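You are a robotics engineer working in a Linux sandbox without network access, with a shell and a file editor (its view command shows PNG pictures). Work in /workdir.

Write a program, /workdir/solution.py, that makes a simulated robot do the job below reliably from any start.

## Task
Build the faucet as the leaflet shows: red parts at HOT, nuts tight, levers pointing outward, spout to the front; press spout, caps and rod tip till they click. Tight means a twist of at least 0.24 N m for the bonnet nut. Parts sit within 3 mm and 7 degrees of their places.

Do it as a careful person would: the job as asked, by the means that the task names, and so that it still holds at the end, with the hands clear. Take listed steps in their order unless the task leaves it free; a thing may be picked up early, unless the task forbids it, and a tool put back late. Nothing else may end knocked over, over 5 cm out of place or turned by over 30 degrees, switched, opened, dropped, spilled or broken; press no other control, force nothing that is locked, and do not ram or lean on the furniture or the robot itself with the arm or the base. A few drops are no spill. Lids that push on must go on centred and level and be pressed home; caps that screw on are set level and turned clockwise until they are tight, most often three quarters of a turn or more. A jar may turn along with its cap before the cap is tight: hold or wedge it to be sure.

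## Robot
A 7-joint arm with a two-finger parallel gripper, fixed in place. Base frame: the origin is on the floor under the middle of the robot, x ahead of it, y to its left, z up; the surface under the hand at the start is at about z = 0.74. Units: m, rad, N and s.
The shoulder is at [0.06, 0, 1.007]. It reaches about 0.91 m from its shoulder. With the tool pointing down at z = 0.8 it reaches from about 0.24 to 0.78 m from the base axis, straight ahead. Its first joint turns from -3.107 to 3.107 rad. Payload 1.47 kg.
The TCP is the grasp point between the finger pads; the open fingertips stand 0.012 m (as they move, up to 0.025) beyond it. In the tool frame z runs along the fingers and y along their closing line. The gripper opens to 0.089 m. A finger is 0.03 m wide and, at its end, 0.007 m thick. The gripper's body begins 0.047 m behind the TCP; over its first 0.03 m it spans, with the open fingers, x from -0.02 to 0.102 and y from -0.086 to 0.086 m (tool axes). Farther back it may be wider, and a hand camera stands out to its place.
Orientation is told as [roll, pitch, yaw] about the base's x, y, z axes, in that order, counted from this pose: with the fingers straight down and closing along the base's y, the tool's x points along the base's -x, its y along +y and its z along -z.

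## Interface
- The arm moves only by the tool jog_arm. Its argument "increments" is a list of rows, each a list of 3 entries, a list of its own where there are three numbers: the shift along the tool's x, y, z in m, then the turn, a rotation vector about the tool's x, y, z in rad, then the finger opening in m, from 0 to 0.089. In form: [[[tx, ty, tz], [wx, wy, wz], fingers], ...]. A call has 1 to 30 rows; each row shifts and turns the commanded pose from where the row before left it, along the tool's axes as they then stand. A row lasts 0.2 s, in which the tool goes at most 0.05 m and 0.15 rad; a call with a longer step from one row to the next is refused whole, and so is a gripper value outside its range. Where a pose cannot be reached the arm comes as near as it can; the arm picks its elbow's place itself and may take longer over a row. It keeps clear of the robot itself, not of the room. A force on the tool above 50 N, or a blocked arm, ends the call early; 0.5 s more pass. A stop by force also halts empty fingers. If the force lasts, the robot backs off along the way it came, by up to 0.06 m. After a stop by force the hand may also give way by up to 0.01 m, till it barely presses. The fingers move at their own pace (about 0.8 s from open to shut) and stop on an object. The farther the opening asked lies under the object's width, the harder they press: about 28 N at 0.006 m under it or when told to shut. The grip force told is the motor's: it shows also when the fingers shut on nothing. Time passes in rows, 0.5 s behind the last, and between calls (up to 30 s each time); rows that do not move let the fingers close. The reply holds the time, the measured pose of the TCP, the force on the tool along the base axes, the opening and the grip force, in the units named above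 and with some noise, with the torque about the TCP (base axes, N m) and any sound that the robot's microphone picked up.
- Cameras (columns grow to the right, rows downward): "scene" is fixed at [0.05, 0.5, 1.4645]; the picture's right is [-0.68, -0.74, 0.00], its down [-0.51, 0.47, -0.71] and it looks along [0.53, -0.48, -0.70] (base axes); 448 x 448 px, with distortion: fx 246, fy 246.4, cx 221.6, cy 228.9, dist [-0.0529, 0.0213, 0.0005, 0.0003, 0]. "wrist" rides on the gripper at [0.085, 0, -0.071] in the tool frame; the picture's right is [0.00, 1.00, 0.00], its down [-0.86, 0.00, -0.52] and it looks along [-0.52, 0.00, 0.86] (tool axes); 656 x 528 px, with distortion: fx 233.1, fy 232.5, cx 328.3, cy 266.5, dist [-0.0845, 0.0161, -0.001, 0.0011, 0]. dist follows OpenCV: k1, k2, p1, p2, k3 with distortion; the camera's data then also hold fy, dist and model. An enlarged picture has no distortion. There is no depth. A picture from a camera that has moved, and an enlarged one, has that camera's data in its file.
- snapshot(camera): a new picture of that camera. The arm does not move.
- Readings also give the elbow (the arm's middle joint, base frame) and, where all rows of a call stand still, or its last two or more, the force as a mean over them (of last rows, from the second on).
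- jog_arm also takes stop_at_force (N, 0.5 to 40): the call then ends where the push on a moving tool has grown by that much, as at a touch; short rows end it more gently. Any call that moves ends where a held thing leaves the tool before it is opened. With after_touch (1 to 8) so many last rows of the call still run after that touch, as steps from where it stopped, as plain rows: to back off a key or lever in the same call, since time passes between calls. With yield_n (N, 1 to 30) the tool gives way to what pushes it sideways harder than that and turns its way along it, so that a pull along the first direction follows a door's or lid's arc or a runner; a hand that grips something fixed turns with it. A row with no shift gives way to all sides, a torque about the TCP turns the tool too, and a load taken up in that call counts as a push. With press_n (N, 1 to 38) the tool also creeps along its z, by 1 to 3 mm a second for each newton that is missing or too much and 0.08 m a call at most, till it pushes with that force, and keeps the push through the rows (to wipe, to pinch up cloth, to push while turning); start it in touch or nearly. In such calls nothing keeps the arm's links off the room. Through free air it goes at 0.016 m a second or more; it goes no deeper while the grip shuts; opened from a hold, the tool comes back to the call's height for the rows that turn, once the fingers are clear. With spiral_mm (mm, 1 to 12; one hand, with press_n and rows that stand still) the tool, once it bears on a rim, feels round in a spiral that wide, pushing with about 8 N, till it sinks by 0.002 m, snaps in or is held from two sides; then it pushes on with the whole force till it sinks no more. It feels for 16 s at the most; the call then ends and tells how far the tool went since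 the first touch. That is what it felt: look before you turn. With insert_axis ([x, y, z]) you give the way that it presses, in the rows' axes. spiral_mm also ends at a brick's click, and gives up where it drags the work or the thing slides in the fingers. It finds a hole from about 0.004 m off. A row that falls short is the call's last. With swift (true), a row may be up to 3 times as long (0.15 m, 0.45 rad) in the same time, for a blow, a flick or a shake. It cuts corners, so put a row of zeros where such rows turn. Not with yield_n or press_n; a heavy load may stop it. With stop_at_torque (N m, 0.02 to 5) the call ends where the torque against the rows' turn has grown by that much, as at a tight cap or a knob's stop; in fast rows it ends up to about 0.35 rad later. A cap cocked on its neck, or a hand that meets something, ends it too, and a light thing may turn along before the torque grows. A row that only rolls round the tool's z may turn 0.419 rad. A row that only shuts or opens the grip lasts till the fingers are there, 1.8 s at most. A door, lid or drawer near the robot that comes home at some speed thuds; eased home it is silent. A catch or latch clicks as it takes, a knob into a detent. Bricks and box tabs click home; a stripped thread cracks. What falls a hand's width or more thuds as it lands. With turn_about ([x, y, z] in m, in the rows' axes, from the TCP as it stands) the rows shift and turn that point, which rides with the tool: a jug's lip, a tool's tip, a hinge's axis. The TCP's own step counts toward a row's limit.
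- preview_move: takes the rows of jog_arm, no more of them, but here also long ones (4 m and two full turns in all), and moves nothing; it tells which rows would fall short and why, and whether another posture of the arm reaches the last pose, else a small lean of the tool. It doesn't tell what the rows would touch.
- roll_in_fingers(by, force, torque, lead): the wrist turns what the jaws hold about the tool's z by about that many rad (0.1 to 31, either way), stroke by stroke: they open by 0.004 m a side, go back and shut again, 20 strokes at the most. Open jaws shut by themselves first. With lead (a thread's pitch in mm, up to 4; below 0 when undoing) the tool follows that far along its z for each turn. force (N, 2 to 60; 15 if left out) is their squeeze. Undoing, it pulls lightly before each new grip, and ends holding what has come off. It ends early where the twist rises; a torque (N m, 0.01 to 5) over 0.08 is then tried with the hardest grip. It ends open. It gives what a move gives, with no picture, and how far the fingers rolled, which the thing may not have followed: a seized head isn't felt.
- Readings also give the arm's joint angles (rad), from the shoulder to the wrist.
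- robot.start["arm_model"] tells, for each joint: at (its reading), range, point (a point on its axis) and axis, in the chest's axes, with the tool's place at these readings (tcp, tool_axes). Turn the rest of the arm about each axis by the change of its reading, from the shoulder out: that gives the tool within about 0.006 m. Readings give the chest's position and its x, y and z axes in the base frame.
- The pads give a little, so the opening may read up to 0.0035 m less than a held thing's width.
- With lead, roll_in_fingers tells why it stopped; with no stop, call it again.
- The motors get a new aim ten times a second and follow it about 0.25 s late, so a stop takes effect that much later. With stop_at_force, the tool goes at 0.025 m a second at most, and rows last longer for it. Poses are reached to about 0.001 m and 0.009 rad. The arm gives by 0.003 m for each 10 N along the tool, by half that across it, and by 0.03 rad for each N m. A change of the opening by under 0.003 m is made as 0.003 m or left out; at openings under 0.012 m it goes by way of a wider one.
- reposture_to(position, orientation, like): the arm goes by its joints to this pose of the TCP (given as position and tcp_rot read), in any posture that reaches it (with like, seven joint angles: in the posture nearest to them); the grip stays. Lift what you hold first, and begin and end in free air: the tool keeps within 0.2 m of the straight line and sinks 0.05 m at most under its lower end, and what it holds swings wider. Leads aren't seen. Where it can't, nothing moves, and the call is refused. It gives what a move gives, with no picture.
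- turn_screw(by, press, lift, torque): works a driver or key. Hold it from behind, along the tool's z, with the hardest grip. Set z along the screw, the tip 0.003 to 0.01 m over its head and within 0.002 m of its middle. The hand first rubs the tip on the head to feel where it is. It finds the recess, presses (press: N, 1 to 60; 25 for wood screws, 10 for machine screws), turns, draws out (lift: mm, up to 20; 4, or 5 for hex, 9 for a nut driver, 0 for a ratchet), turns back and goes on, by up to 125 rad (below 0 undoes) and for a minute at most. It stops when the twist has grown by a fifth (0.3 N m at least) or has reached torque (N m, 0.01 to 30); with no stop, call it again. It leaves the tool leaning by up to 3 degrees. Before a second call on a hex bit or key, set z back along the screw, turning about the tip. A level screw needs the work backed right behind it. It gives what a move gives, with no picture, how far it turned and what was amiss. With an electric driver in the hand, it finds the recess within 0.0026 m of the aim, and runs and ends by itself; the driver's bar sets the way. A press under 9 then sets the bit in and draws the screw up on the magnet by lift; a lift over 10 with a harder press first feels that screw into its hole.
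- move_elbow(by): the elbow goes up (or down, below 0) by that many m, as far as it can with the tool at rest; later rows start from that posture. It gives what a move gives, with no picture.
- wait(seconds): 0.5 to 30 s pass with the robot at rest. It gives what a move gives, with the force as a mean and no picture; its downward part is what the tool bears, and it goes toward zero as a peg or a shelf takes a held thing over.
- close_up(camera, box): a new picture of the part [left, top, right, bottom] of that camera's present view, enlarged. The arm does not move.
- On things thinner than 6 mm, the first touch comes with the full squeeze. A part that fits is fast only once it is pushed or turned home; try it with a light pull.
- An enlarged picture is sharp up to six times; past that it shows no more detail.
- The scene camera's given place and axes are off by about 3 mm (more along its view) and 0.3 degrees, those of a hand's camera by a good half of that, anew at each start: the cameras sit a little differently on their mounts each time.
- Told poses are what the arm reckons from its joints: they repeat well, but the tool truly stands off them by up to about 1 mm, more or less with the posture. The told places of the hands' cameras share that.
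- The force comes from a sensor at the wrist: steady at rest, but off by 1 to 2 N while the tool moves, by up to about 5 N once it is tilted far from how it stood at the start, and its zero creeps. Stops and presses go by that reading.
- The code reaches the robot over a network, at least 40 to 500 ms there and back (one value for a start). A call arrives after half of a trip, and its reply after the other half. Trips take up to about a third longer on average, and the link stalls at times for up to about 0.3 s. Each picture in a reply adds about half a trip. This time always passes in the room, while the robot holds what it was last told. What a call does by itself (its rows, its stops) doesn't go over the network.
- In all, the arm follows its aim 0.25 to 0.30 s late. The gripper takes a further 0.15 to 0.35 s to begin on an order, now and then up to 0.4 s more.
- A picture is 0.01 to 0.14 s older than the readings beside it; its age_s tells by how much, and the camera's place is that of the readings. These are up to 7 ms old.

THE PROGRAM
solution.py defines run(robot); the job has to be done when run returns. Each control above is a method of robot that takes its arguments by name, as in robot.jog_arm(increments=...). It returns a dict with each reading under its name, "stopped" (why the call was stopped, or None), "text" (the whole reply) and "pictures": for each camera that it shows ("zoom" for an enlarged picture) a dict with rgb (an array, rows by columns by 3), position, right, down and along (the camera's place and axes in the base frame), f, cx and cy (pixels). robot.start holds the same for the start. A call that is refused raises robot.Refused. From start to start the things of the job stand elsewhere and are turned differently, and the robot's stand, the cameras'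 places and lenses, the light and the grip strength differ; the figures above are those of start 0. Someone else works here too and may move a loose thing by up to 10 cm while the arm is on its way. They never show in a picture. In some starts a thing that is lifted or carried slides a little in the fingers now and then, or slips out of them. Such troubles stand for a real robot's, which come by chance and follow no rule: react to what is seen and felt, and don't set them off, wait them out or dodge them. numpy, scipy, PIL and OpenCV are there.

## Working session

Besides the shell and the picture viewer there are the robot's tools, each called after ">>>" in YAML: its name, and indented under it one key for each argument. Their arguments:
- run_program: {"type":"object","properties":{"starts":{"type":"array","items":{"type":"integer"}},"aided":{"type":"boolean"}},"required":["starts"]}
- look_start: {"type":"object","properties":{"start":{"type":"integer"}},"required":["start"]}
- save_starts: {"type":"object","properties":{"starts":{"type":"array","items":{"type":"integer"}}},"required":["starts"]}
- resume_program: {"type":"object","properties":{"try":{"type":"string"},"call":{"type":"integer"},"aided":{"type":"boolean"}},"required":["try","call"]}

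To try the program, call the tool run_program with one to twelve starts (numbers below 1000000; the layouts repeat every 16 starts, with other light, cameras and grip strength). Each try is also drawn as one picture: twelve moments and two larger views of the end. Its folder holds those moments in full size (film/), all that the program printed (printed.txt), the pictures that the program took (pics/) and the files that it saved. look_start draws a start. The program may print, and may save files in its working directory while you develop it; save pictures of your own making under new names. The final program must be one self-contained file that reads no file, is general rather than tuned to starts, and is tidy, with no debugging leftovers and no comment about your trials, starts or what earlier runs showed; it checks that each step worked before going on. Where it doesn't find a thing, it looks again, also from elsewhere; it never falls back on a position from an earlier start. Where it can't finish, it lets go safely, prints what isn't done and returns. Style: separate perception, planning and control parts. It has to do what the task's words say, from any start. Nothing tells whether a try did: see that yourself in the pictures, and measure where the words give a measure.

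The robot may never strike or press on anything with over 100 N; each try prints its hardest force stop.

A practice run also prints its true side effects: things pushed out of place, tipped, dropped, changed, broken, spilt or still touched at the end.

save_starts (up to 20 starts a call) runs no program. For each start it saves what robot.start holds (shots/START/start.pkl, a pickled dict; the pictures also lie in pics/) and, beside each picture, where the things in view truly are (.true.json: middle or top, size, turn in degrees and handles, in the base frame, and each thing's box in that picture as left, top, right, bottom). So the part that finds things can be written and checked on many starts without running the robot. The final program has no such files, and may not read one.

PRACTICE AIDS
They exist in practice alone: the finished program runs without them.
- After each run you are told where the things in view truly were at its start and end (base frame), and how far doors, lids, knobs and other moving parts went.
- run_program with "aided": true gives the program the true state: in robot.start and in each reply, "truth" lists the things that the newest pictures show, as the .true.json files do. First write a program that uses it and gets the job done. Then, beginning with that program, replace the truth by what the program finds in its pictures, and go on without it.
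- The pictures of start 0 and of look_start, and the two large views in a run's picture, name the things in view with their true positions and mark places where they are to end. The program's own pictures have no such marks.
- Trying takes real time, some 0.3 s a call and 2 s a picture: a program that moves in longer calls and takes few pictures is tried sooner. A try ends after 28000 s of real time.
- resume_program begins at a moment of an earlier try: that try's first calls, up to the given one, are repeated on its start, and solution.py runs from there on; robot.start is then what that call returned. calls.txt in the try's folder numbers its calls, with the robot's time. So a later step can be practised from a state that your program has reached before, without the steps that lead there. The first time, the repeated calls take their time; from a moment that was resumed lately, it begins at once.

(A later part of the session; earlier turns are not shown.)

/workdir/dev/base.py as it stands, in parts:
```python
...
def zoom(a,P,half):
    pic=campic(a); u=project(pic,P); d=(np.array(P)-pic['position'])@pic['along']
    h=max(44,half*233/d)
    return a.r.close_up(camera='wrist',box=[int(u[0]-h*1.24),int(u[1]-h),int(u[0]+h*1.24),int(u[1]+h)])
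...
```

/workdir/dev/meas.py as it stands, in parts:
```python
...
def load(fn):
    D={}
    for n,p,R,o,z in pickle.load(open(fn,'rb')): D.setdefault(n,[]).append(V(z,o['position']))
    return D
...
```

View /tmp/a.png

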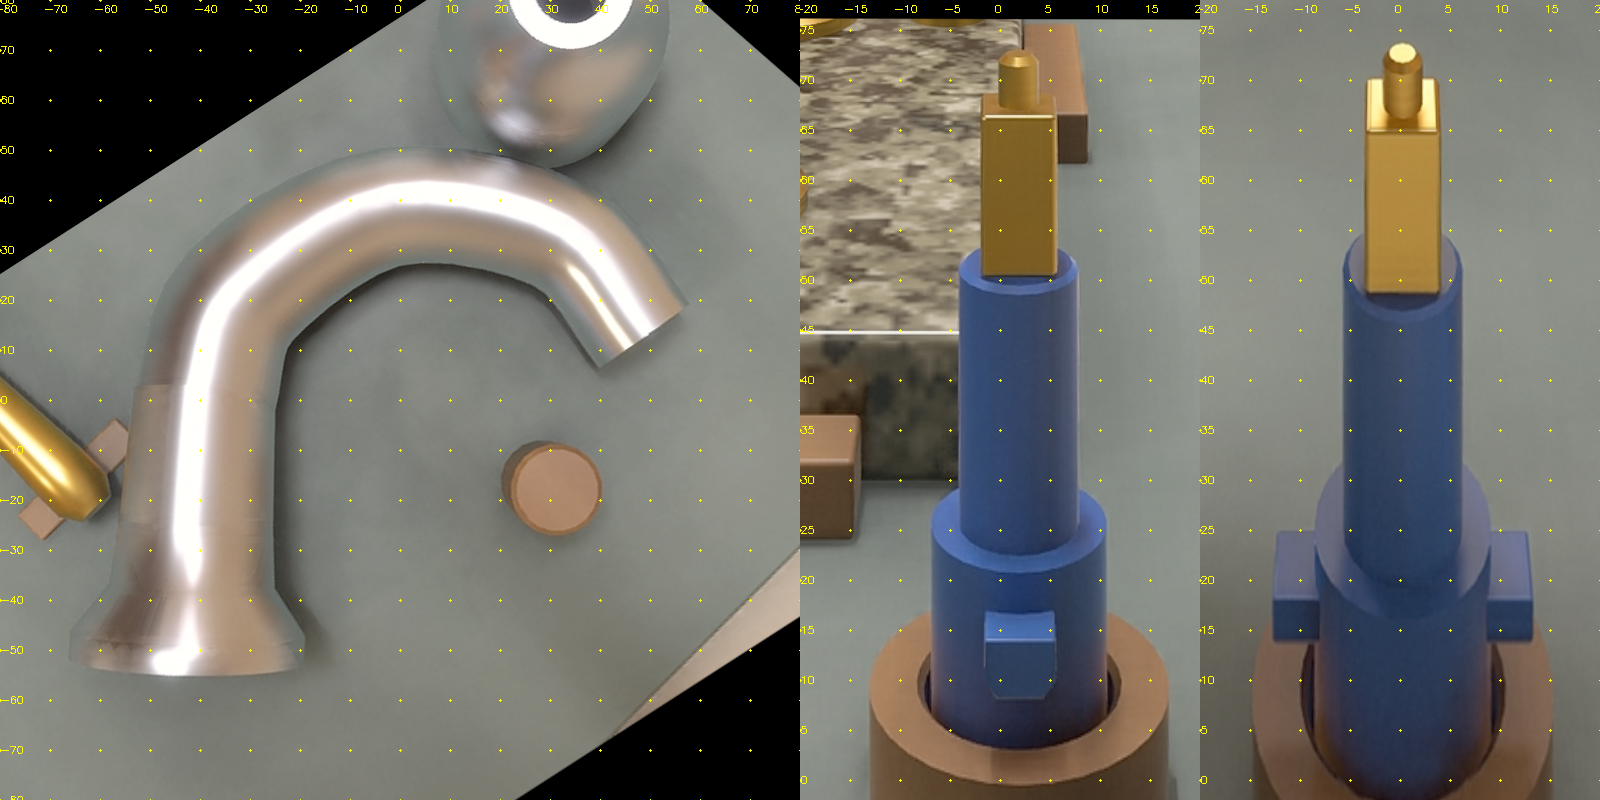

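```bash
mkdir -p /workdir/src; cd /workdir/src; cat > a_geometry.py <<'EOF'
"""Assembles a three-hole faucet in the order of its leaflet.

The file has five parts: geometry and part models, perception, planning, control, and the job itself.
"""
import itertools
from dataclasses import dataclass, field

import cv2
import numpy as np
from scipy.spatial.transform import Rotation

# ======================================================================================================
# Geometry and part models
# ======================================================================================================

MM = 1e-3
DEG = np.pi / 180
X, Y, Z = np.eye(3)


def unit(v):
    return v / (np.linalg.norm(v, axis=-1, keepdims=True) + 1e-12)


def wrap(angle, period=2 * np.pi):
    return (angle + period / 2) % period - period / 2


def turn(rotation_vector):
    return Rotation.from_rotvec(rotation_vector).as_matrix()


def turn_vector(matrix):
    return Rotation.from_matrix(matrix).as_rotvec()


def swing(a, b):
    """Rotation vector of the shortest turn from direction a to direction b."""
    axis = np.cross(a, b)
    if np.linalg.norm(axis) < 1e-9:
        axis = np.cross(a, X if abs(a[0]) < 0.9 else Y) * 1e-9
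    return unit(axis / np.linalg.norm(axis)) * np.arctan2(np.linalg.norm(axis), np.dot(a, b))


class Pose:
    """A rigid transform."""

    def __init__(self, t=(0, 0, 0), R=None):
        self.t = np.array(t, float)
        self.R = np.eye(3) if R is None else np.array(R, float)

    def __matmul__(self, other):
        return Pose(self(other.t), self.R @ other.R)

    def __call__(self, points):
        return np.asarray(points) @ self.R.T + self.t

    def inverse(self):
        return Pose(-self.R.T @ self.t, self.R.T)

    def shifted(self, by):
        return Pose(self.t + by, self.R)

    def turned(self, rotation_vector, about=None):
        about, R = self.t if about is None else about, turn(rotation_vector)
        return Pose(about + R @ (self.t - about), R @ self.R)

    @property
    def axis(self):
        return self.R[:, 2]

    @property
    def tilt(self):
        return np.arccos(np.clip(self.R[2, 2], -1, 1))

    @property
    def yaw(self):
        level = turn(swing(self.axis, Z)) @ self.R
        return np.arctan2(level[1, 0], level[0, 0])


def upright(t, yaw=0.0):
    return Pose(t, turn(Z * yaw))


def lathe(profile, sides=40):
    """Rings of a solid of revolution; the (radius, height) profile in mm has the solid on its left."""
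    r, z = np.array(profile, float).T[:, :, None] * MM
    a = (np.arange(sides) + 0.5) * 2 * np.pi / sides
    return np.stack([r * np.cos(a), r * np.sin(a), z + 0 * a], -1)


def square(profile):
    """Like lathe, for a square section; the profile gives half widths."""
    return lathe([(w * np.sqrt(2), z) for w, z in profile], 4)


def box(x, y, z):
    """Rings of a box with the given extents in mm."""
    low, high = np.array([x, y, z], float).T * MM
    return (low + high) / 2 + square([(0, -1), (1, -1), (1, 1), (0, 1)]) / MM * (high - low) / 2


def tube(path, sides=32):
    """Rings of a capped tube along a path of (x, z, radius) in mm."""
    path = np.array(path, float)
    steps = unit(np.diff(path[:, :2], axis=0))
    headings = unit(np.vstack([steps[:1], steps[1:] + steps[:-1], steps[-1:]]))
    rings = [Pose([x * MM, 0, z * MM], turn(Y * np.arctan2(*heading)))(lathe([(r, 0)], sides)[0])
             for (x, z, r), heading in zip(path, headings)]
    return np.array([rings[0] * 0 + rings[0].mean(0), *rings, rings[-1] * 0 + rings[-1].mean(0)])


class Mesh:
    """A quad mesh joined from stacks of rings; folds sharper than `sharp` show as lines in a picture."""

    def __init__(self, *stacks, sharp=30 * DEG):
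        vertices, quads, edges, sides = [], [], [], []
        for rings in stacks:
            corner = sum(map(len, vertices)) + np.arange(rings[..., 0].size).reshape(rings.shape[:2])
            face = sum(map(len, quads)) + np.arange(corner[1:].size).reshape(corner[1:].shape)
            after = np.roll(corner, -1, 1)
            vertices.append(rings.reshape(-1, 3))
            quads.append(np.stack([corner[:-1], after[:-1], after[1:], corner[1:]], -1).reshape(-1, 4))
            edges += [np.stack([corner[1:-1], after[1:-1]], -1), np.stack([corner[:-1], corner[1:]], -1)]
            sides += [np.stack([face[:-1], face[1:]], -1), np.stack([np.roll(face, 1, 1), face], -1)]
            if np.allclose(rings[0], rings[-1]):
                edges.append(np.stack([corner[0], after[0]], -1))
                sides.append(np.stack([face[-1], face[0]], -1))
        self.vertices = np.vstack(vertices)
        self.quads = q = self.vertices[np.vstack(quads)]
        self.edges = self.vertices[np.vstack([e.reshape(-1, 2) for e in edges])]
        self.sides = np.vstack([s.reshape(-1, 2) for s in sides])
        self.normals = unit(np.cross(q[:, 2] - q[:, 0], q[:, 3] - q[:, 1]) / MM ** 2)
        self.sharp = self.normals[self.sides].prod(1).sum(-1) < np.cos(sharp)
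        low, high = self.vertices.min(0), self.vertices.max(0)
        self.centre = (low + high) / 2
        self.radius = np.linalg.norm(self.vertices - self.centre, axis=1).max()

    def faces_toward(self, eye):
        return ((eye - self.quads.mean(1)) * self.normals).sum(-1) > 0

    def hides(self, eye, points):
        """Which points lie behind this mesh as seen from the eye."""
        front = self.faces_toward(eye)
        corners, normals, rays = self.quads[front] - eye, self.normals[front], points - eye
        walls = np.cross(corners, np.roll(corners, -1, 1))
        behind = rays @ normals.T < (corners[:, 0] * normals).sum(-1) - 0.15 * MM
        for k in range(4):
            behind &= rays @ walls[:, k].T <= 0
        return behind.any(1)

    def outline(self, eye, count):
        """Points on the folds and contours that the eye sees, and the lines' directions there."""
        front = self.faces_toward(eye)[self.sides]
        edges = self.edges[front.any(1) & (self.sharp | ~front.all(1))]
        steps = edges[:, 1] - edges[:, 0]
        lengths = np.linalg.norm(np.cross(steps, unit(edges[:, 0] - eye)), axis=1) + 1e-12
        ends = np.cumsum(lengths)
        marks = (np.arange(count) + 0.5) * ends[-1] / count
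        k = np.searchsorted(ends, marks)
        points = edges[k, 1] - steps[k] * ((ends[k] - marks) / lengths[k])[:, None]
        seen = ~self.hides(eye, points)
        return points[seen], unit(steps[k])[seen]

    def surface(self, spacing=3 * MM):
        """Points spread over the surface."""
        points = []
        for a, b, c, d in self.quads:
            u, v = (np.linspace(0, 1, 2 + int(np.linalg.norm(side) / spacing))[:, None] for side in (c - d, d - a))
            near, far = a + u * (b - a), d + u * (c - d)
            points.append((near + v[:, None] * (far - near)).reshape(-1, 3))
        points = np.vstack(points)
        return points[np.unique(np.round(points / spacing), axis=0, return_index=True)[1]]
EOF
cat > b_vision.py <<'EOF'


# ======================================================================================================
# Perception: pictures and model fitting
# ======================================================================================================

class View:
    """An undistorted picture with the pose of its camera and the meshes that may block the sight."""

    def __init__(self, picture, camera, blockers=()):
        self.rgb, self.camera, self.blockers = picture["rgb"], camera, list(blockers)
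        self.f, self.centre = picture["f"], np.array([picture["cx"], picture["cy"]])
        self.size = np.array(self.rgb.shape[1::-1])
        tone = cv2.GaussianBlur(np.sqrt(self.rgb.astype(np.float32) / 255 + 0.02), (0, 0), 1.0)
        self.gradients = [cv2.Sobel(tone, -1, *order, ksize=3) / 8 for order in ((1, 0), (0, 1))]
        grain = np.percentile(np.linalg.norm(self.gradients[0], axis=-1), 25)
        self.faint = 0.003 + 2 * min(grain, 0.002)

    def project(self, points):
        local = (points - self.camera.t) @ self.camera.R
        return self.centre + self.f * local[..., :2] / np.maximum(local[..., 2:], 1e-3)

    def on_level(self, pixels, height):
        """Where the rays through the pixels meet a level plane."""
        flat = (np.asarray(pixels, float) - self.centre) / self.f
        rays = np.concatenate([flat, np.ones_like(flat[..., :1])], -1) @ self.camera.R.T
        return self.camera.t + rays * (height - self.camera.t[2]) / np.minimum(rays[..., 2:], -1e-3)

    def pixel_size(self, point):
        return (point - self.camera.t) @ self.camera.axis / self.f

    def shows(self, points, margin=3):
        pixels = self.project(points)
        return ((pixels > margin) & (pixels < self.size - 1 - margin)).all(-1)

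    def unblocked(self, points):
        free = self.shows(points)
        for mesh, pose in self.blockers:
            back = pose.inverse()
            free[free] = ~mesh.hides(back(self.camera.t), back(points[free]))
        return free

    def outline(self, mesh, pose, count):
        """The visible outline: its points in the mesh's frame, their pixels and the normals in the picture."""
        points, directions = mesh.outline(pose.inverse()(self.camera.t), count)
        free = self.unblocked(pose(points))
        points, directions = points[free], directions[free]
        pixels = self.project(pose(points))
        along = unit(self.project(pose(points + 0.1 * MM * directions)) - pixels)
        return points, pixels, along[:, ::-1] * [-1, 1]

    def edge_strength(self, pixels, normals):
        """How strongly the picture shows an edge across the normals, at pixels of shape (points, samples, 2)."""
        along = normals[:, None, ::-1] * [1, -1]
        gx, gy = (sum(cv2.remap(g, (pixels + k * along).astype(np.float32), None, cv2.INTER_LINEAR)
                      for k in (-2, 0, 2)) / 3 for g in self.gradients)
        nx, ny = normals.T[:, :, None, None]
        return np.maximum(np.linalg.norm(gx * nx + gy * ny, axis=-1) - np.linalg.norm(gy * nx - gx * ny, axis=-1), 0)

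    def edges_near(self, pixels, normals, reach):
        """Offsets along the normals, and weights, of the three clearest edges within reach of each pixel."""
        offsets = np.arange(-reach - 1, reach + 1.5)
        g = self.edge_strength(pixels[:, None] + offsets[:, None] * normals[:, None], normals)
        before, here, after = g[:, :-2], g[:, 1:-1], g[:, 2:]
        peaks = here * ((here >= before) & (here > after) & (here > self.faint / 2))
        exact = offsets[1:-1] + np.clip((before - after) / 2 / np.minimum(before - 2 * here + after, -1e-9), -1, 1)
        best = np.argsort(-peaks, axis=1)[:, :3]
        peaks = np.take_along_axis(peaks, best, 1)
        return np.take_along_axis(exact, best, 1), peaks / (peaks + self.faint)


@dataclass
class Trace:
    """Outline points of a model paired with the edges found beside them in one view."""
    view: View
    points: np.ndarray
    pixels: np.ndarray
    normals: np.ndarray
    offsets: np.ndarray
    weights: np.ndarray

    def misses(self, pixels, tolerance):
        """Distance in pixels from each point to its likeliest edge, and the weight that pair deserves."""
        gaps = ((pixels - self.pixels) * self.normals).sum(-1)[:, None] - self.offsets
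        weights = self.weights * np.exp(-0.5 * (gaps / tolerance) ** 2)
        rows, best = np.arange(len(gaps)), weights.argmax(1)
        return gaps[rows, best], weights[rows, best]


def trace(view, mesh, pose, reach, count=500):
    points, pixels, normals = view.outline(mesh, pose, count)
    if len(points) < 10:
        return None
    return Trace(view, points, pixels, normals, *view.edges_near(pixels, normals, reach))


def refine(views, mesh, pose, spread, frame=np.eye(3), reaches=(10, 5, 3), expected=None):
    """Fits a pose to the edges in the views. `spread` tells how far it may shift along and turn about the
    axes of `frame` from the expected pose. Returns the pose and the share of the outline that was found."""
    expected = expected or pose
    pivot, prior = mesh.centre, np.diag(1 / np.maximum(spread, 1e-7) ** 2)
    traces = []
    for reach in reaches:
        traces = [t for t in (trace(view, mesh, pose, reach) for view in views) if t]
        for tolerance in np.geomspace(reach * 0.7, max(reach * 0.25, 0.8), 5):
            off = np.r_[(pose(pivot) - expected(pivot)) @ frame, turn_vector(pose.R @ expected.R.T) @ frame]
            normal, pull = prior.copy(), prior @ off
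            for t in traces:
                world, camera = pose(t.points), t.view.camera
                pixels = t.view.project(world)
                gaps, weights = t.misses(pixels, tolerance)
                slant = ((pixels - t.view.centre) * t.normals).sum(-1)
                push = np.c_[t.view.f * t.normals, -slant] @ camera.R.T / ((world - camera.t) @ camera.axis)[:, None]
                jacobian = np.c_[push @ frame, np.cross(world - pose(pivot), push) @ frame]
                weights = weights * 0.25 / tolerance ** 2
                normal += jacobian.T @ (jacobian * weights[:, None])
                pull += jacobian.T @ (gaps * weights)
            step = -np.linalg.solve(normal, pull)
            pose = pose.turned(frame @ step[3:], pose(pivot)).shifted(frame @ step[:3])
    found = [t.misses(t.view.project(pose(t.points)), 1.5)[1] for t in traces]
    return pose, float(np.concatenate(found).mean()) if found else 0.0
EOF
cat > /workdir/dev/lib.py <<'EOF'
import glob,pickle,json,sys,os,time
for _f in sorted(glob.glob('/workdir/src/[a-y]*.py')): exec(compile(open(_f).read(),_f,'exec'))
_M=np.array([[0,1,0],[-0.8558,0,-0.5173],[-0.5173,0,0.8558]]).T
def mkview(z,cal=np.zeros(6)):
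    C=Rotation.from_matrix(np.array([z['right'],z['down'],z['along']]).T).as_matrix()
    return View(z,Pose(np.array(z['position'])+C@_M.T@cal[:3],C@turn(cal[3:])))
def loadviews(fn,cal=np.zeros(6)):
    D={}
    for n,p,R,o,z in pickle.load(open(fn,'rb')): D.setdefault(n,[]).append(mkview(z,cal))
    return D
def pngpic(fn):
    z=json.load(open(fn[:-4]+'.json')); z['rgb']=cv2.imread(fn)[...,::-1].copy(); return z
def overlay(v,items,s=1.0,gamma=0.75):
    im=(255*(v.rgb[...,::-1]/255.)**gamma).astype(np.uint8).copy()
    im=cv2.resize(im,None,fx=s,fy=s,interpolation=cv2.INTER_AREA)
    for mesh,pose in items:
        _,px,_=v.outline(mesh,pose,400)
        for p in px: cv2.circle(im,tuple(int(round(c*16)) for c in (p+.5)*s-.5),12,(255,0,255),-1,cv2.LINE_AA,4)
    return im
def sheet(ims,cols,fn='/tmp/a.png'):
    h=max(i.shape[0] for i in ims); w=max(i.shape[1] for i in ims)
    W=np.zeros((h*((len(ims)+cols-1)//cols),w*cols,3),np.uint8)
    for k,i in enumerate(ims): W[k//cols*h:k//cols*h+i.shape[0],k%cols*w:k%cols*w+i.shape[1]]=i
    cv2.imwrite(fn,W)
EOF
cat > /workdir/dev/fitdims.py <<'EOF'
from lib import *
from scipy.optimize import least_squares
from scipy.spatial import cKDTree
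def fitdims(build,x0,groups,sig=1.0,its=(14,10,7,5,4,3)):
    """groups: list of (views, pose). Each view may shift a little."""
    x=np.array(x0,float); poses=[g[1] for g in groups]
    for reach in its:
        mesh=build(x); rows=[];rhs=[];ws=[]
        nv=sum(len(g[0]) for g in groups); N=len(x)+6*len(groups)+2*nv; k=0
        dm=[build(x+np.eye(len(x))[i]*0.01) for i in range(len(x))]
        mids=mesh.edges; trs=[]
        for gi,(views,_) in enumerate(groups):
            pose=poses[gi]
            for v in views:
                if not hasattr(v,'c0'): v.c0=v.centre.copy()
                t=trace(v,mesh,pose,reach,900)
                a=mids[:,0]; d=mids[:,1]-a; s=np.clip(((t.points[:,None]-a)*d).sum(-1)/((d*d).sum(-1)+1e-18),0,1)
                e=np.linalg.norm(a+s[...,None]*d-t.points[:,None],axis=-1).argmin(1); s=s[np.arange(len(e)),e][:,None]
                J=np.zeros((len(e),N))
                f=lambda P,ps:((v.project(ps(P))-t.pixels)*t.normals).sum(-1)
                for i,m in enumerate(dm): J[:,i]=(f(m.edges[e,0]*(1-s)+m.edges[e,1]*s,pose)-f(mids[e,0]*(1-s)+mids[e,1]*s,pose))/0.01
                for i in range(3):
                    J[:,len(x)+6*gi+i]=f(t.points,pose.shifted(np.eye(3)[i]*1e-5))/0.01
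                    J[:,len(x)+6*gi+3+i]=f(t.points,pose.turned(np.eye(3)[i]*1e-4))/0.01
                J[:,len(x)+6*len(groups)+2*k:][:,:2]=t.normals; k+=1
                trs.append((t,J))
        allv=[v for g in groups for v in g[0]]
        pri=np.r_[np.ones(len(x))/np.array(sig)**2,np.concatenate([np.r_[0.1,0.1,0.1,g[2],g[2],0.01] for g in groups]),np.ones(2*nv)*0.3]
        off=np.r_[x-x0,np.zeros(6*len(groups)),np.concatenate([v.centre-v.c0 for v in allv])]
        dx=np.zeros(N)
        for tol in np.geomspace(reach*.7,max(reach*.25,.8),6):
            A=np.diag(pri); b=pri*(off+dx)
            for t,J in trs:
                g,w=t.misses(t.pixels+t.normals*(J@dx)[:,None],tol); w=w*.25/tol**2
                A+=J.T@(J*w[:,None]); b+=J.T@(g*w)
            dx-=np.linalg.solve(A,b)
        x+=dx[:len(x)]
        for gi in range(len(groups)):
            d=dx[len(x)+6*gi:][:6]; poses[gi]=poses[gi].turned(d[3:]*0.01).shifted(d[:3]*MM)
        for k,v in enumerate(allv): v.centre=v.centre+dx[len(x)+6*len(groups)+2*k:][:2]
    print('score',np.round([t.misses(t.pixels,1.5)[1].mean() for t,J in trs],2))
    return x,poses
if __name__=='__main__':
    cal=np.load('/tmp/cal0.npy')
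    D0=loadviews('/workdir/runs/005_start0/views.pkl',cal); D7=loadviews('/workdir/runs/006_start7/views.pkl')
    def spout(x):
        return Mesh(lathe([(0,30),(x[0],30),(x[0],0),(x[1],0),(x[2],x[3]),(x[4],x[5]),(x[6],28),(x[7],x[8]),(0,x[8])]),tube([(0,x[8],x[9]),*x[10:].reshape(-1,3)]),sharp=60*DEG)
    x0=[10,22.5,22.5,4,16,13,15,14,55,13.3, 3,68,13, 17,83,12.5, 32,92,12, 48,94,11.5, 70,90,11, 87,71,10.5]
    u=unit(np.array([.07,.997,-.1])); f=unit(np.array([.997,-.07,0.0])); f=unit(f-u*(f@u))
    lie=Pose([.639-.043,.079-.051,.749+.0224],np.c_[f,np.cross(u,f),u])
    st=upright([.4625,-.33,.749],np.pi)
    m=spout(np.array(x0,float))
    for i in range(3): lie,s1=refine(D7['spout'],m,lie,[.005]*3+[.1]*3,reaches=(20,12,8))
    for i in range(3): st,s2=refine(D0['spout'],m,st,[.005]*3+[.05]*3,reaches=(20,12,8))
    print(s1,s2)
    x,ps=fitdims(spout,x0,[(D7['spout'],lie,.01),(D0['spout'],st,.01)],2)
    print(np.round(x,1).tolist(),[(p.t,p.tilt/DEG,p.yaw/DEG) for p in ps]); m=spout(x)
    sheet([overlay(v,[(m,ps[0])],.75) for v in D7['spout'][:6:1]]+[overlay(v,[(m,ps[1])],.75) for v in D0['spout'][:3]],3)
EOF
cd /workdir/dev; time python3 fitdims.py
```

```text
0.4037081710935112 0.47679692379966304Traceback (most recent call last):
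  File "/workdir/dev/fitdims.py", line 56, in <module>
    x,ps=fitdims(spout,x0,[(D7['spout'],lie,.01),(D0['spout'],st,.01)],2)
         ~~~~~~~^^^^^^^^^^^^^^^^^^^^^^^^^^^^^^^^^^^^^^^^^^^^^^^^^^^^^^^^^
  File "/workdir/dev/fitdims.py", line 12, in fitdims
    for gi,(views,_) in enumerate(groups):
           ^^^^^^^^^
ValueError: too many values to unpack (expected 2)

real	0m3.324s
user	0m2.370s
sys	0m0.865s
```

View /tmp/a.png

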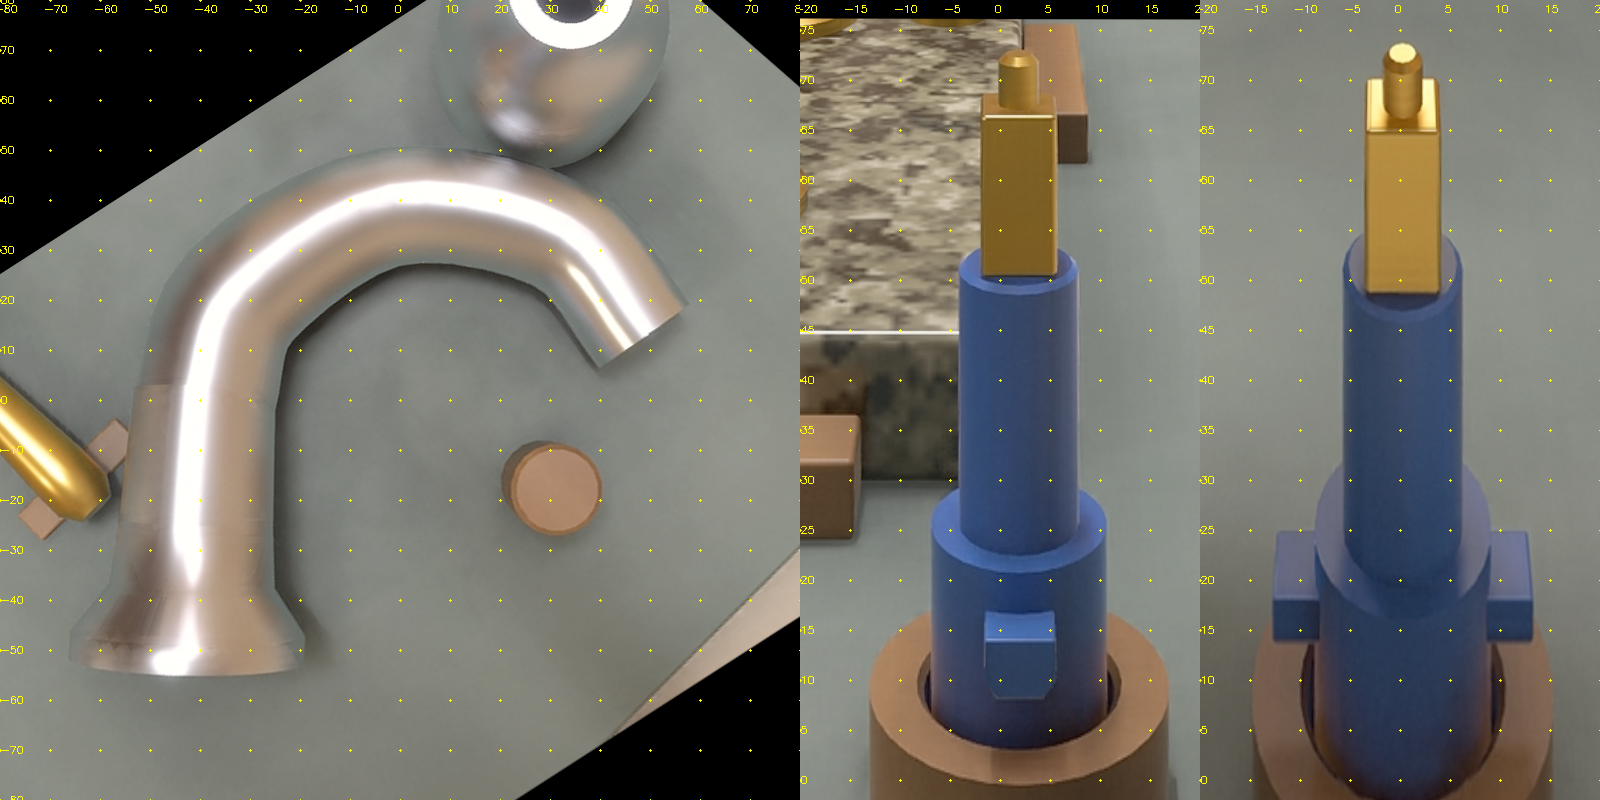

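```bash
cd /workdir/dev; sed -i 's/for gi,(views,_) in/for gi,(views,*_) in/' fitdims.py; time python3 fitdims.py
```

```text
0.4037081710935112 0.47679692379966304
score [0.67 0.7  0.61 0.7  0.63 0.77 0.69 0.68 0.7  0.63]
[10.8, 22.3, 22.5, 5.0, 15.8, 14.1, 14.8, 13.9, 51.7, 14.1, 3.3, 69.2, 13.8, 16.5, 82.4, 13.2, 32.6, 91.8, 12.0, 49.8, 93.1, 11.7, 72.6, 87.4, 11.5, 87.7, 68.0, 11.0] [(array([0.59619463, 0.0283508 , 0.77130784]), np.float64(96.22880418059209), np.float64(-1.299308360883017)), (array([ 0.46472878, -0.32913292,  0.74992869]), np.float64(2.160464193990979), np.float64(179.97703641658953))]
real	0m9.479s
user	0m12.211s
sys	0m1.144s
```

View /tmp/a.png

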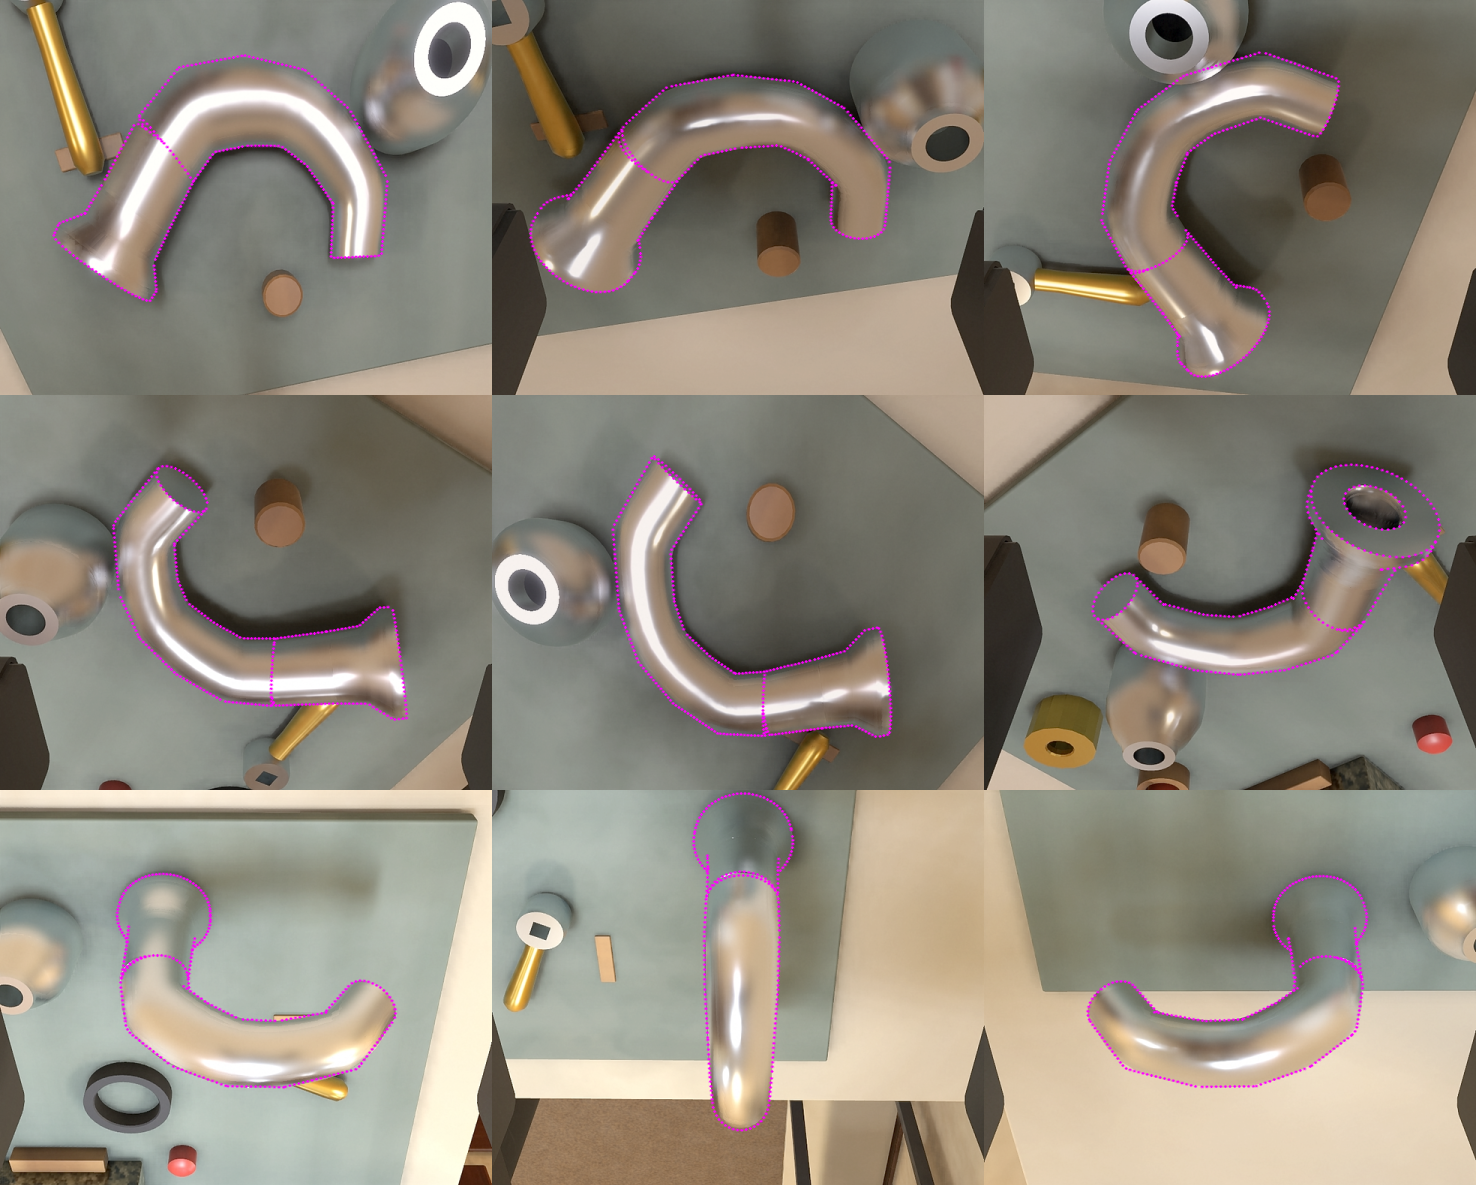

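```bash
cd /workdir; python3 - <<'EOF'
s=open('src/a_geometry.py').read()
a=s.index('def tube('); b=s.index('class Mesh')
s=s[:a]+'''def tube(path, sides=32):
    """Rings of a tube with round bends and a closed far end, along a path of (x, z, radius) in mm."""
    headings = np.arctan2(*np.diff(np.array(path, float)[:, :2], axis=0).T)
    rings = []
    for (x, z, r), before, after in zip(path, np.r_[headings[0], headings], np.r_[headings, headings[-1]]):
        for heading in np.linspace(before, after, 1 if before == after else 3):
            rings.append(Pose([x * MM, 0, z * MM], turn(Y * heading))(lathe([(r, 0)], sides)[0]))
    return np.array([*rings, np.tile(rings[-1].mean(0), (sides, 1))])


'''+s[b:]
open('src/a_geometry.py','w').write(s)
EOF
cat > dev/fit2.py <<'EOF'
from fitdims import *
cal=np.load('/tmp/cal0.npy')
D0=loadviews('/workdir/runs/005_start0/views.pkl',cal); D7=loadviews('/workdir/runs/006_start7/views.pkl')
fs=sorted(glob.glob('/workdir/runs/004_start0/pics/*zoom.png'))
for i,n in enumerate(['hot','mid','cart','nut','rod','lever','ring','tip','cap','bell2','spout']):
    D0.setdefault(n,[]).extend(mkview(pngpic(f),cal) for f in fs[2*i:2*i+2])
ims=[]
def do(name,build,x0,groups,sig=.7,show=(0,)):
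    m=build(np.array(x0,float)); gs=[]
    for vs,p,tw in groups:
        for i in range(3): p,s=refine(vs,m,p,[.003]*3+[.02 if tw<1 else 1e-4]*2+[.05],reaches=(20,12,8))
        gs.append((vs,p,tw))
    x,ps=fitdims(build,x0,gs,sig)
    print(name,np.round(x,1).tolist(),[(np.round(p.t,4).tolist(),round(p.tilt/DEG,1),round(p.yaw/DEG,1)) for p in ps]); m=build(x)
    for k in show: ims.append(overlay(gs[0][0][k],[(m,ps[0])],.7))
def spout(x):
    return Mesh(lathe([(0,30),(9.5,30),(9.5,1.3),(x[0],0),(x[1],0),(x[2],x[3]),(x[4],x[5]),(x[6],28),(x[7],x[8]),(x[9],x[8])]),tube([(0,x[8],x[9]),*x[10:].reshape(-1,3)]),sharp=60*DEG)
x0=[10.8, 22.3, 22.5, 5.0, 15.8, 14.1, 14.8, 13.9, 53, 13.4, 3.3, 69.2, 13.2, 16.5, 82.4, 12.8, 32.6, 91.8, 12.0, 49.8, 93.1, 11.7, 72.6, 87.4, 11.2, 87.7, 68.0, 11.0]
u=unit(np.array([.07,.997,-.1])); f=unit(np.array([.997,-.07,0.0])); f=unit(f-u*(f@u))
do('spout',spout,x0,[(D7['spout'],Pose([.5962,.0283,.7713],np.c_[f,np.cross(u,f),u]),.01),(D0['spout'],upright([.4647,-.329,.7499],np.pi),.01)],1.5,(0,4))
def lever(x):
    h=lathe([(x[5],11.5),(x[6],x[7]),(x[8],x[9]),(x[10],x[11]),(0,x[11])],24)
    return Mesh(lathe([(6.5,0),(x[0],0),(x[1],x[2]),(x[3],16),(6.5,16)]),square([(x[4],16),(x[4],0)])*1,square([(x[4]+2.2,16),(x[4],16),(x[4],0),(x[4]+2.2,0)]),Pose([0,0,x[12]*MM],turn(Y*(np.pi/2+x[13]*DEG)))(h),sharp=60*DEG)
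do('lever',lever,[11.8,11.8,12,11.2,4.2,4.5,6.3,52,5.5,58,3,62,9,0],[(D0['lever'],upright([.4167,.2109,.749],110*DEG),.01),(D7['lever'],upright([.188+.025*.766,.454-.025*.643,.749],140*DEG),.01)],1.5,(0,1,2,4))
def cart(x):
    return Mesh(lathe([(0,0),(x[0],0),(x[0],x[1]),(x[2],x[1]),(x[2],x[3]-.8),(x[2]-.8,x[3]),(0,x[3])]),square([(x[4],x[3]),(x[4],x[5]),(0,x[5])]),lathe([(x[6],x[5]),(x[6],x[7]-1),(x[6]-.9,x[7]),(0,x[7])],20),box((-x[8],x[8]),(-x[9],x[9]),(x[10],x[11])))
do('cart',cart,[8.8,24,6,51.5,3.8,67.5,2,73,13,3.5,16,21],[(D0['cart'],upright([.595,.2105,.749],90*DEG),1e4),(D7['cart'],upright([.378,.534,.749],-45*DEG),1e4)],.7,(0,1))
def bell(x): return Mesh(lathe([(x[0],0),(x[1],x[2]),(x[3],x[4]),(x[5],x[6]),(x[7],45),(x[8],45),(x[8],x[9])]),sharp=50*DEG)
do('bell',bell,[22.3,22,20,21,28,17,37,11,6.6,38],[(D0['bell'],upright([.3344,.3454,.7485]),1e4),(D0['bell2'],upright([.53,-.315,.7485]),1e4)],1.5,(0,1,2))
def rod(x): return Mesh(lathe([(x[0],23),(x[0],x[1]),(x[2],x[1]),(x[2],x[3]-1),(x[4],x[3]),(0,x[3])],24),lathe([(x[5],0),(x[5],x[6]),(x[7],x[6]),(x[7],15)]))
do('rod',rod,[4,84,2,89.3,1.2,11,23,5.6],[(D0['rod'],upright([.5002,.3208,.749]),1e4)])
def cap(x): return Mesh(lathe([(0,0),(x[0],0),(x[1],x[2]),(x[1]*.6,x[3]-1),(0,x[3])]),sharp=40*DEG)
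do('cap',cap,[9,9,10,13],[(D0['cap'],upright([.466,-.1402,.749]),1e4)],show=())
do('tip',cap,[8,8,12.5,16],[(D0['tip'],upright([.4358,-.0826,.749]),1e4)],show=())
def nut(x): return Mesh(lathe([(x[0],0),(x[0],x[1]),(x[2],x[1]),(x[3],x[1]-x[4]),(x[3],x[5])]))
do('nut',nut,[17.8,17.6,7.4,6.5,.8,15],[(D0['nut'],upright([.5948,.2854,.749]),1e4)],show=())
def ring(x): return Mesh(lathe([(x[0],0),(x[0],x[1]),(x[2],x[1]),(x[3],x[1]-x[4]),(x[3],x[5]),(x[3]+1,0)]))
do('ring',ring,[25.4,10,19.9,19.1,.8,.8],[(D0['ring'],upright([.417,.1426,.749]),1e4)],show=())
def valve(x): return Mesh(lathe([(x[0],20),(x[0],x[1]),(x[2],24),(x[3],24),(x[3],x[4]),(x[5],x[4]),(x[6],x[7]),(x[6],30)]))
do('valve',valve,[18.5,22.5,17.2,14,46,10.5,9.4,44.7],[(D0['hot'],upright([.545,.1122,.749]),1e4),(D0['cold'],upright([.5445,-.0912,.749]),1e4)],show=())
def mid(x): return Mesh(lathe([(x[0],20),(x[0],x[1]),(x[2],24),(x[3],24),(x[3],x[4]),(x[5],x[6]),(0,x[6])]),Pose([x[7]*MM,0,0])(lathe([(x[8],20),(x[8],x[9]),(x[10],x[9]),(x[11],x[12]),(x[11],30)])))
do('mid',mid,[18.5,22.5,17.2,9,54.3,7.4,56,36,8,43,5.6,4.5,42],[(D0['mid'],upright([.545,.0105,.749]),1e4)],show=())
sheet(ims,4)
EOF
cd dev; python3 fit2.py
```

```text
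score [0.6  0.62 0.53 0.61 0.55 0.68 0.63 0.7  0.64 0.55 0.68 0.74]
spout [10.7, 22.3, 22.4, 4.9, 15.8, 14.1, 14.8, 13.9, 51.9, 13.8, 3.6, 69.6, 13.4, 16.6, 82.2, 13.1, 32.4, 91.7, 11.9, 50.5, 92.9, 11.6, 72.8, 87.2, 11.2, 87.6, 67.9, 10.9] [([0.5964, 0.0284, 0.7715], np.float64(96.2), np.float64(-1.3)), ([0.465, -0.3294, 0.7503], np.float64(2.4), np.float64(179.9))]
score [0.83 0.78 0.81 0.75 0.84 0.82 0.08 0.78 0.71 0.75]
lever [11.0, 10.3, 12.7, 11.0, 4.1, 4.3, 6.4, 51.0, 6.4, 58.1, 3.9, 62.0, 7.7, -0.5] [([0.4173, 0.2103, 0.7498], np.float64(2.3), np.float64(109.7)), ([0.2078, 0.4387, 0.7492], np.float64(2.0), np.float64(139.4))]
score [0.75 0.73 0.69 0.76 0.78 0.79 0.73 0.69 0.69 0.74]
cart [8.8, 25.6, 5.9, 51.5, 3.7, 67.1, 2.0, 72.7, 12.7, 3.3, 17.5, 21.4] [([0.5948, 0.2107, 0.7496], np.float64(0.0), np.float64(90.0)), ([0.3789, 0.5353, 0.7496], np.float64(0.0), np.float64(-45.3))]
score [0.81 0.88 0.83 0.82 0.76 0.8 ]
bell [22.6, 22.5, 21.5, 21.6, 27.9, 15.3, 37.9, 11.0, 6.7, 38.0] [([0.3339, 0.3454, 0.7486], np.float64(0.0), np.float64(-0.3)), ([0.5298, -0.3141, 0.7489], np.float64(0.0), np.float64(-0.7))]
score [0.83 0.81 0.83 0.84 0.93 0.78]
rod [4.0, 84.0, 2.0, 89.2, 1.3, 11.0, 23.1, 5.3] [([0.4997, 0.321, 0.7493], np.float64(0.0), np.float64(-2.6))]
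score [0.93 0.91 0.9  0.92 0.94 0.93]
cap [8.9, 9.0, 10.2, 13.0] [([0.4659, -0.1401, 0.7485], np.float64(0.0), np.float64(4.2))]
score [0.9  0.88 0.89 0.91 0.94 0.92]
tip [7.9, 8.0, 13.2, 16.0] [([0.4356, -0.0823, 0.7486], np.float64(0.0), np.float64(0.5))]
score [0.88 0.88 0.86 0.83 0.89 0.85]
nut [17.9, 17.6, 7.3, 6.6, 0.8, 15.0] [([0.5949, 0.2856, 0.7488], np.float64(0.0), np.float64(-0.4))]
score [0.88 0.86 0.86 0.89 0.86 0.9 ]
ring [25.6, 10.1, 19.9, 19.2, 0.7, 0.7] [([0.4168, 0.1425, 0.7485], np.float64(0.0), np.float64(2.8))]
score [0.75 0.73 0.77 0.74 0.72 0.78 0.76 0.75 0.75 0.72]
valve [18.5, 22.7, 17.3, 14.0, 46.0, 10.5, 9.5, 44.9] [([0.545, 0.1125, 0.7486], np.float64(0.0), np.float64(-0.9)), ([0.5443, -0.0911, 0.7487], np.float64(0.0), np.float64(-0.1))]
score [0.79 0.86 0.81 0.86 0.9  0.88]
mid [18.5, 22.6, 17.3, 9.0, 54.5, 7.5, 56.1, 37.0, 8.0, 42.0, 5.6, 4.6, 40.8] [([0.5447, 0.0109, 0.7484], np.float64(0.0), np.float64(0.0))]
```

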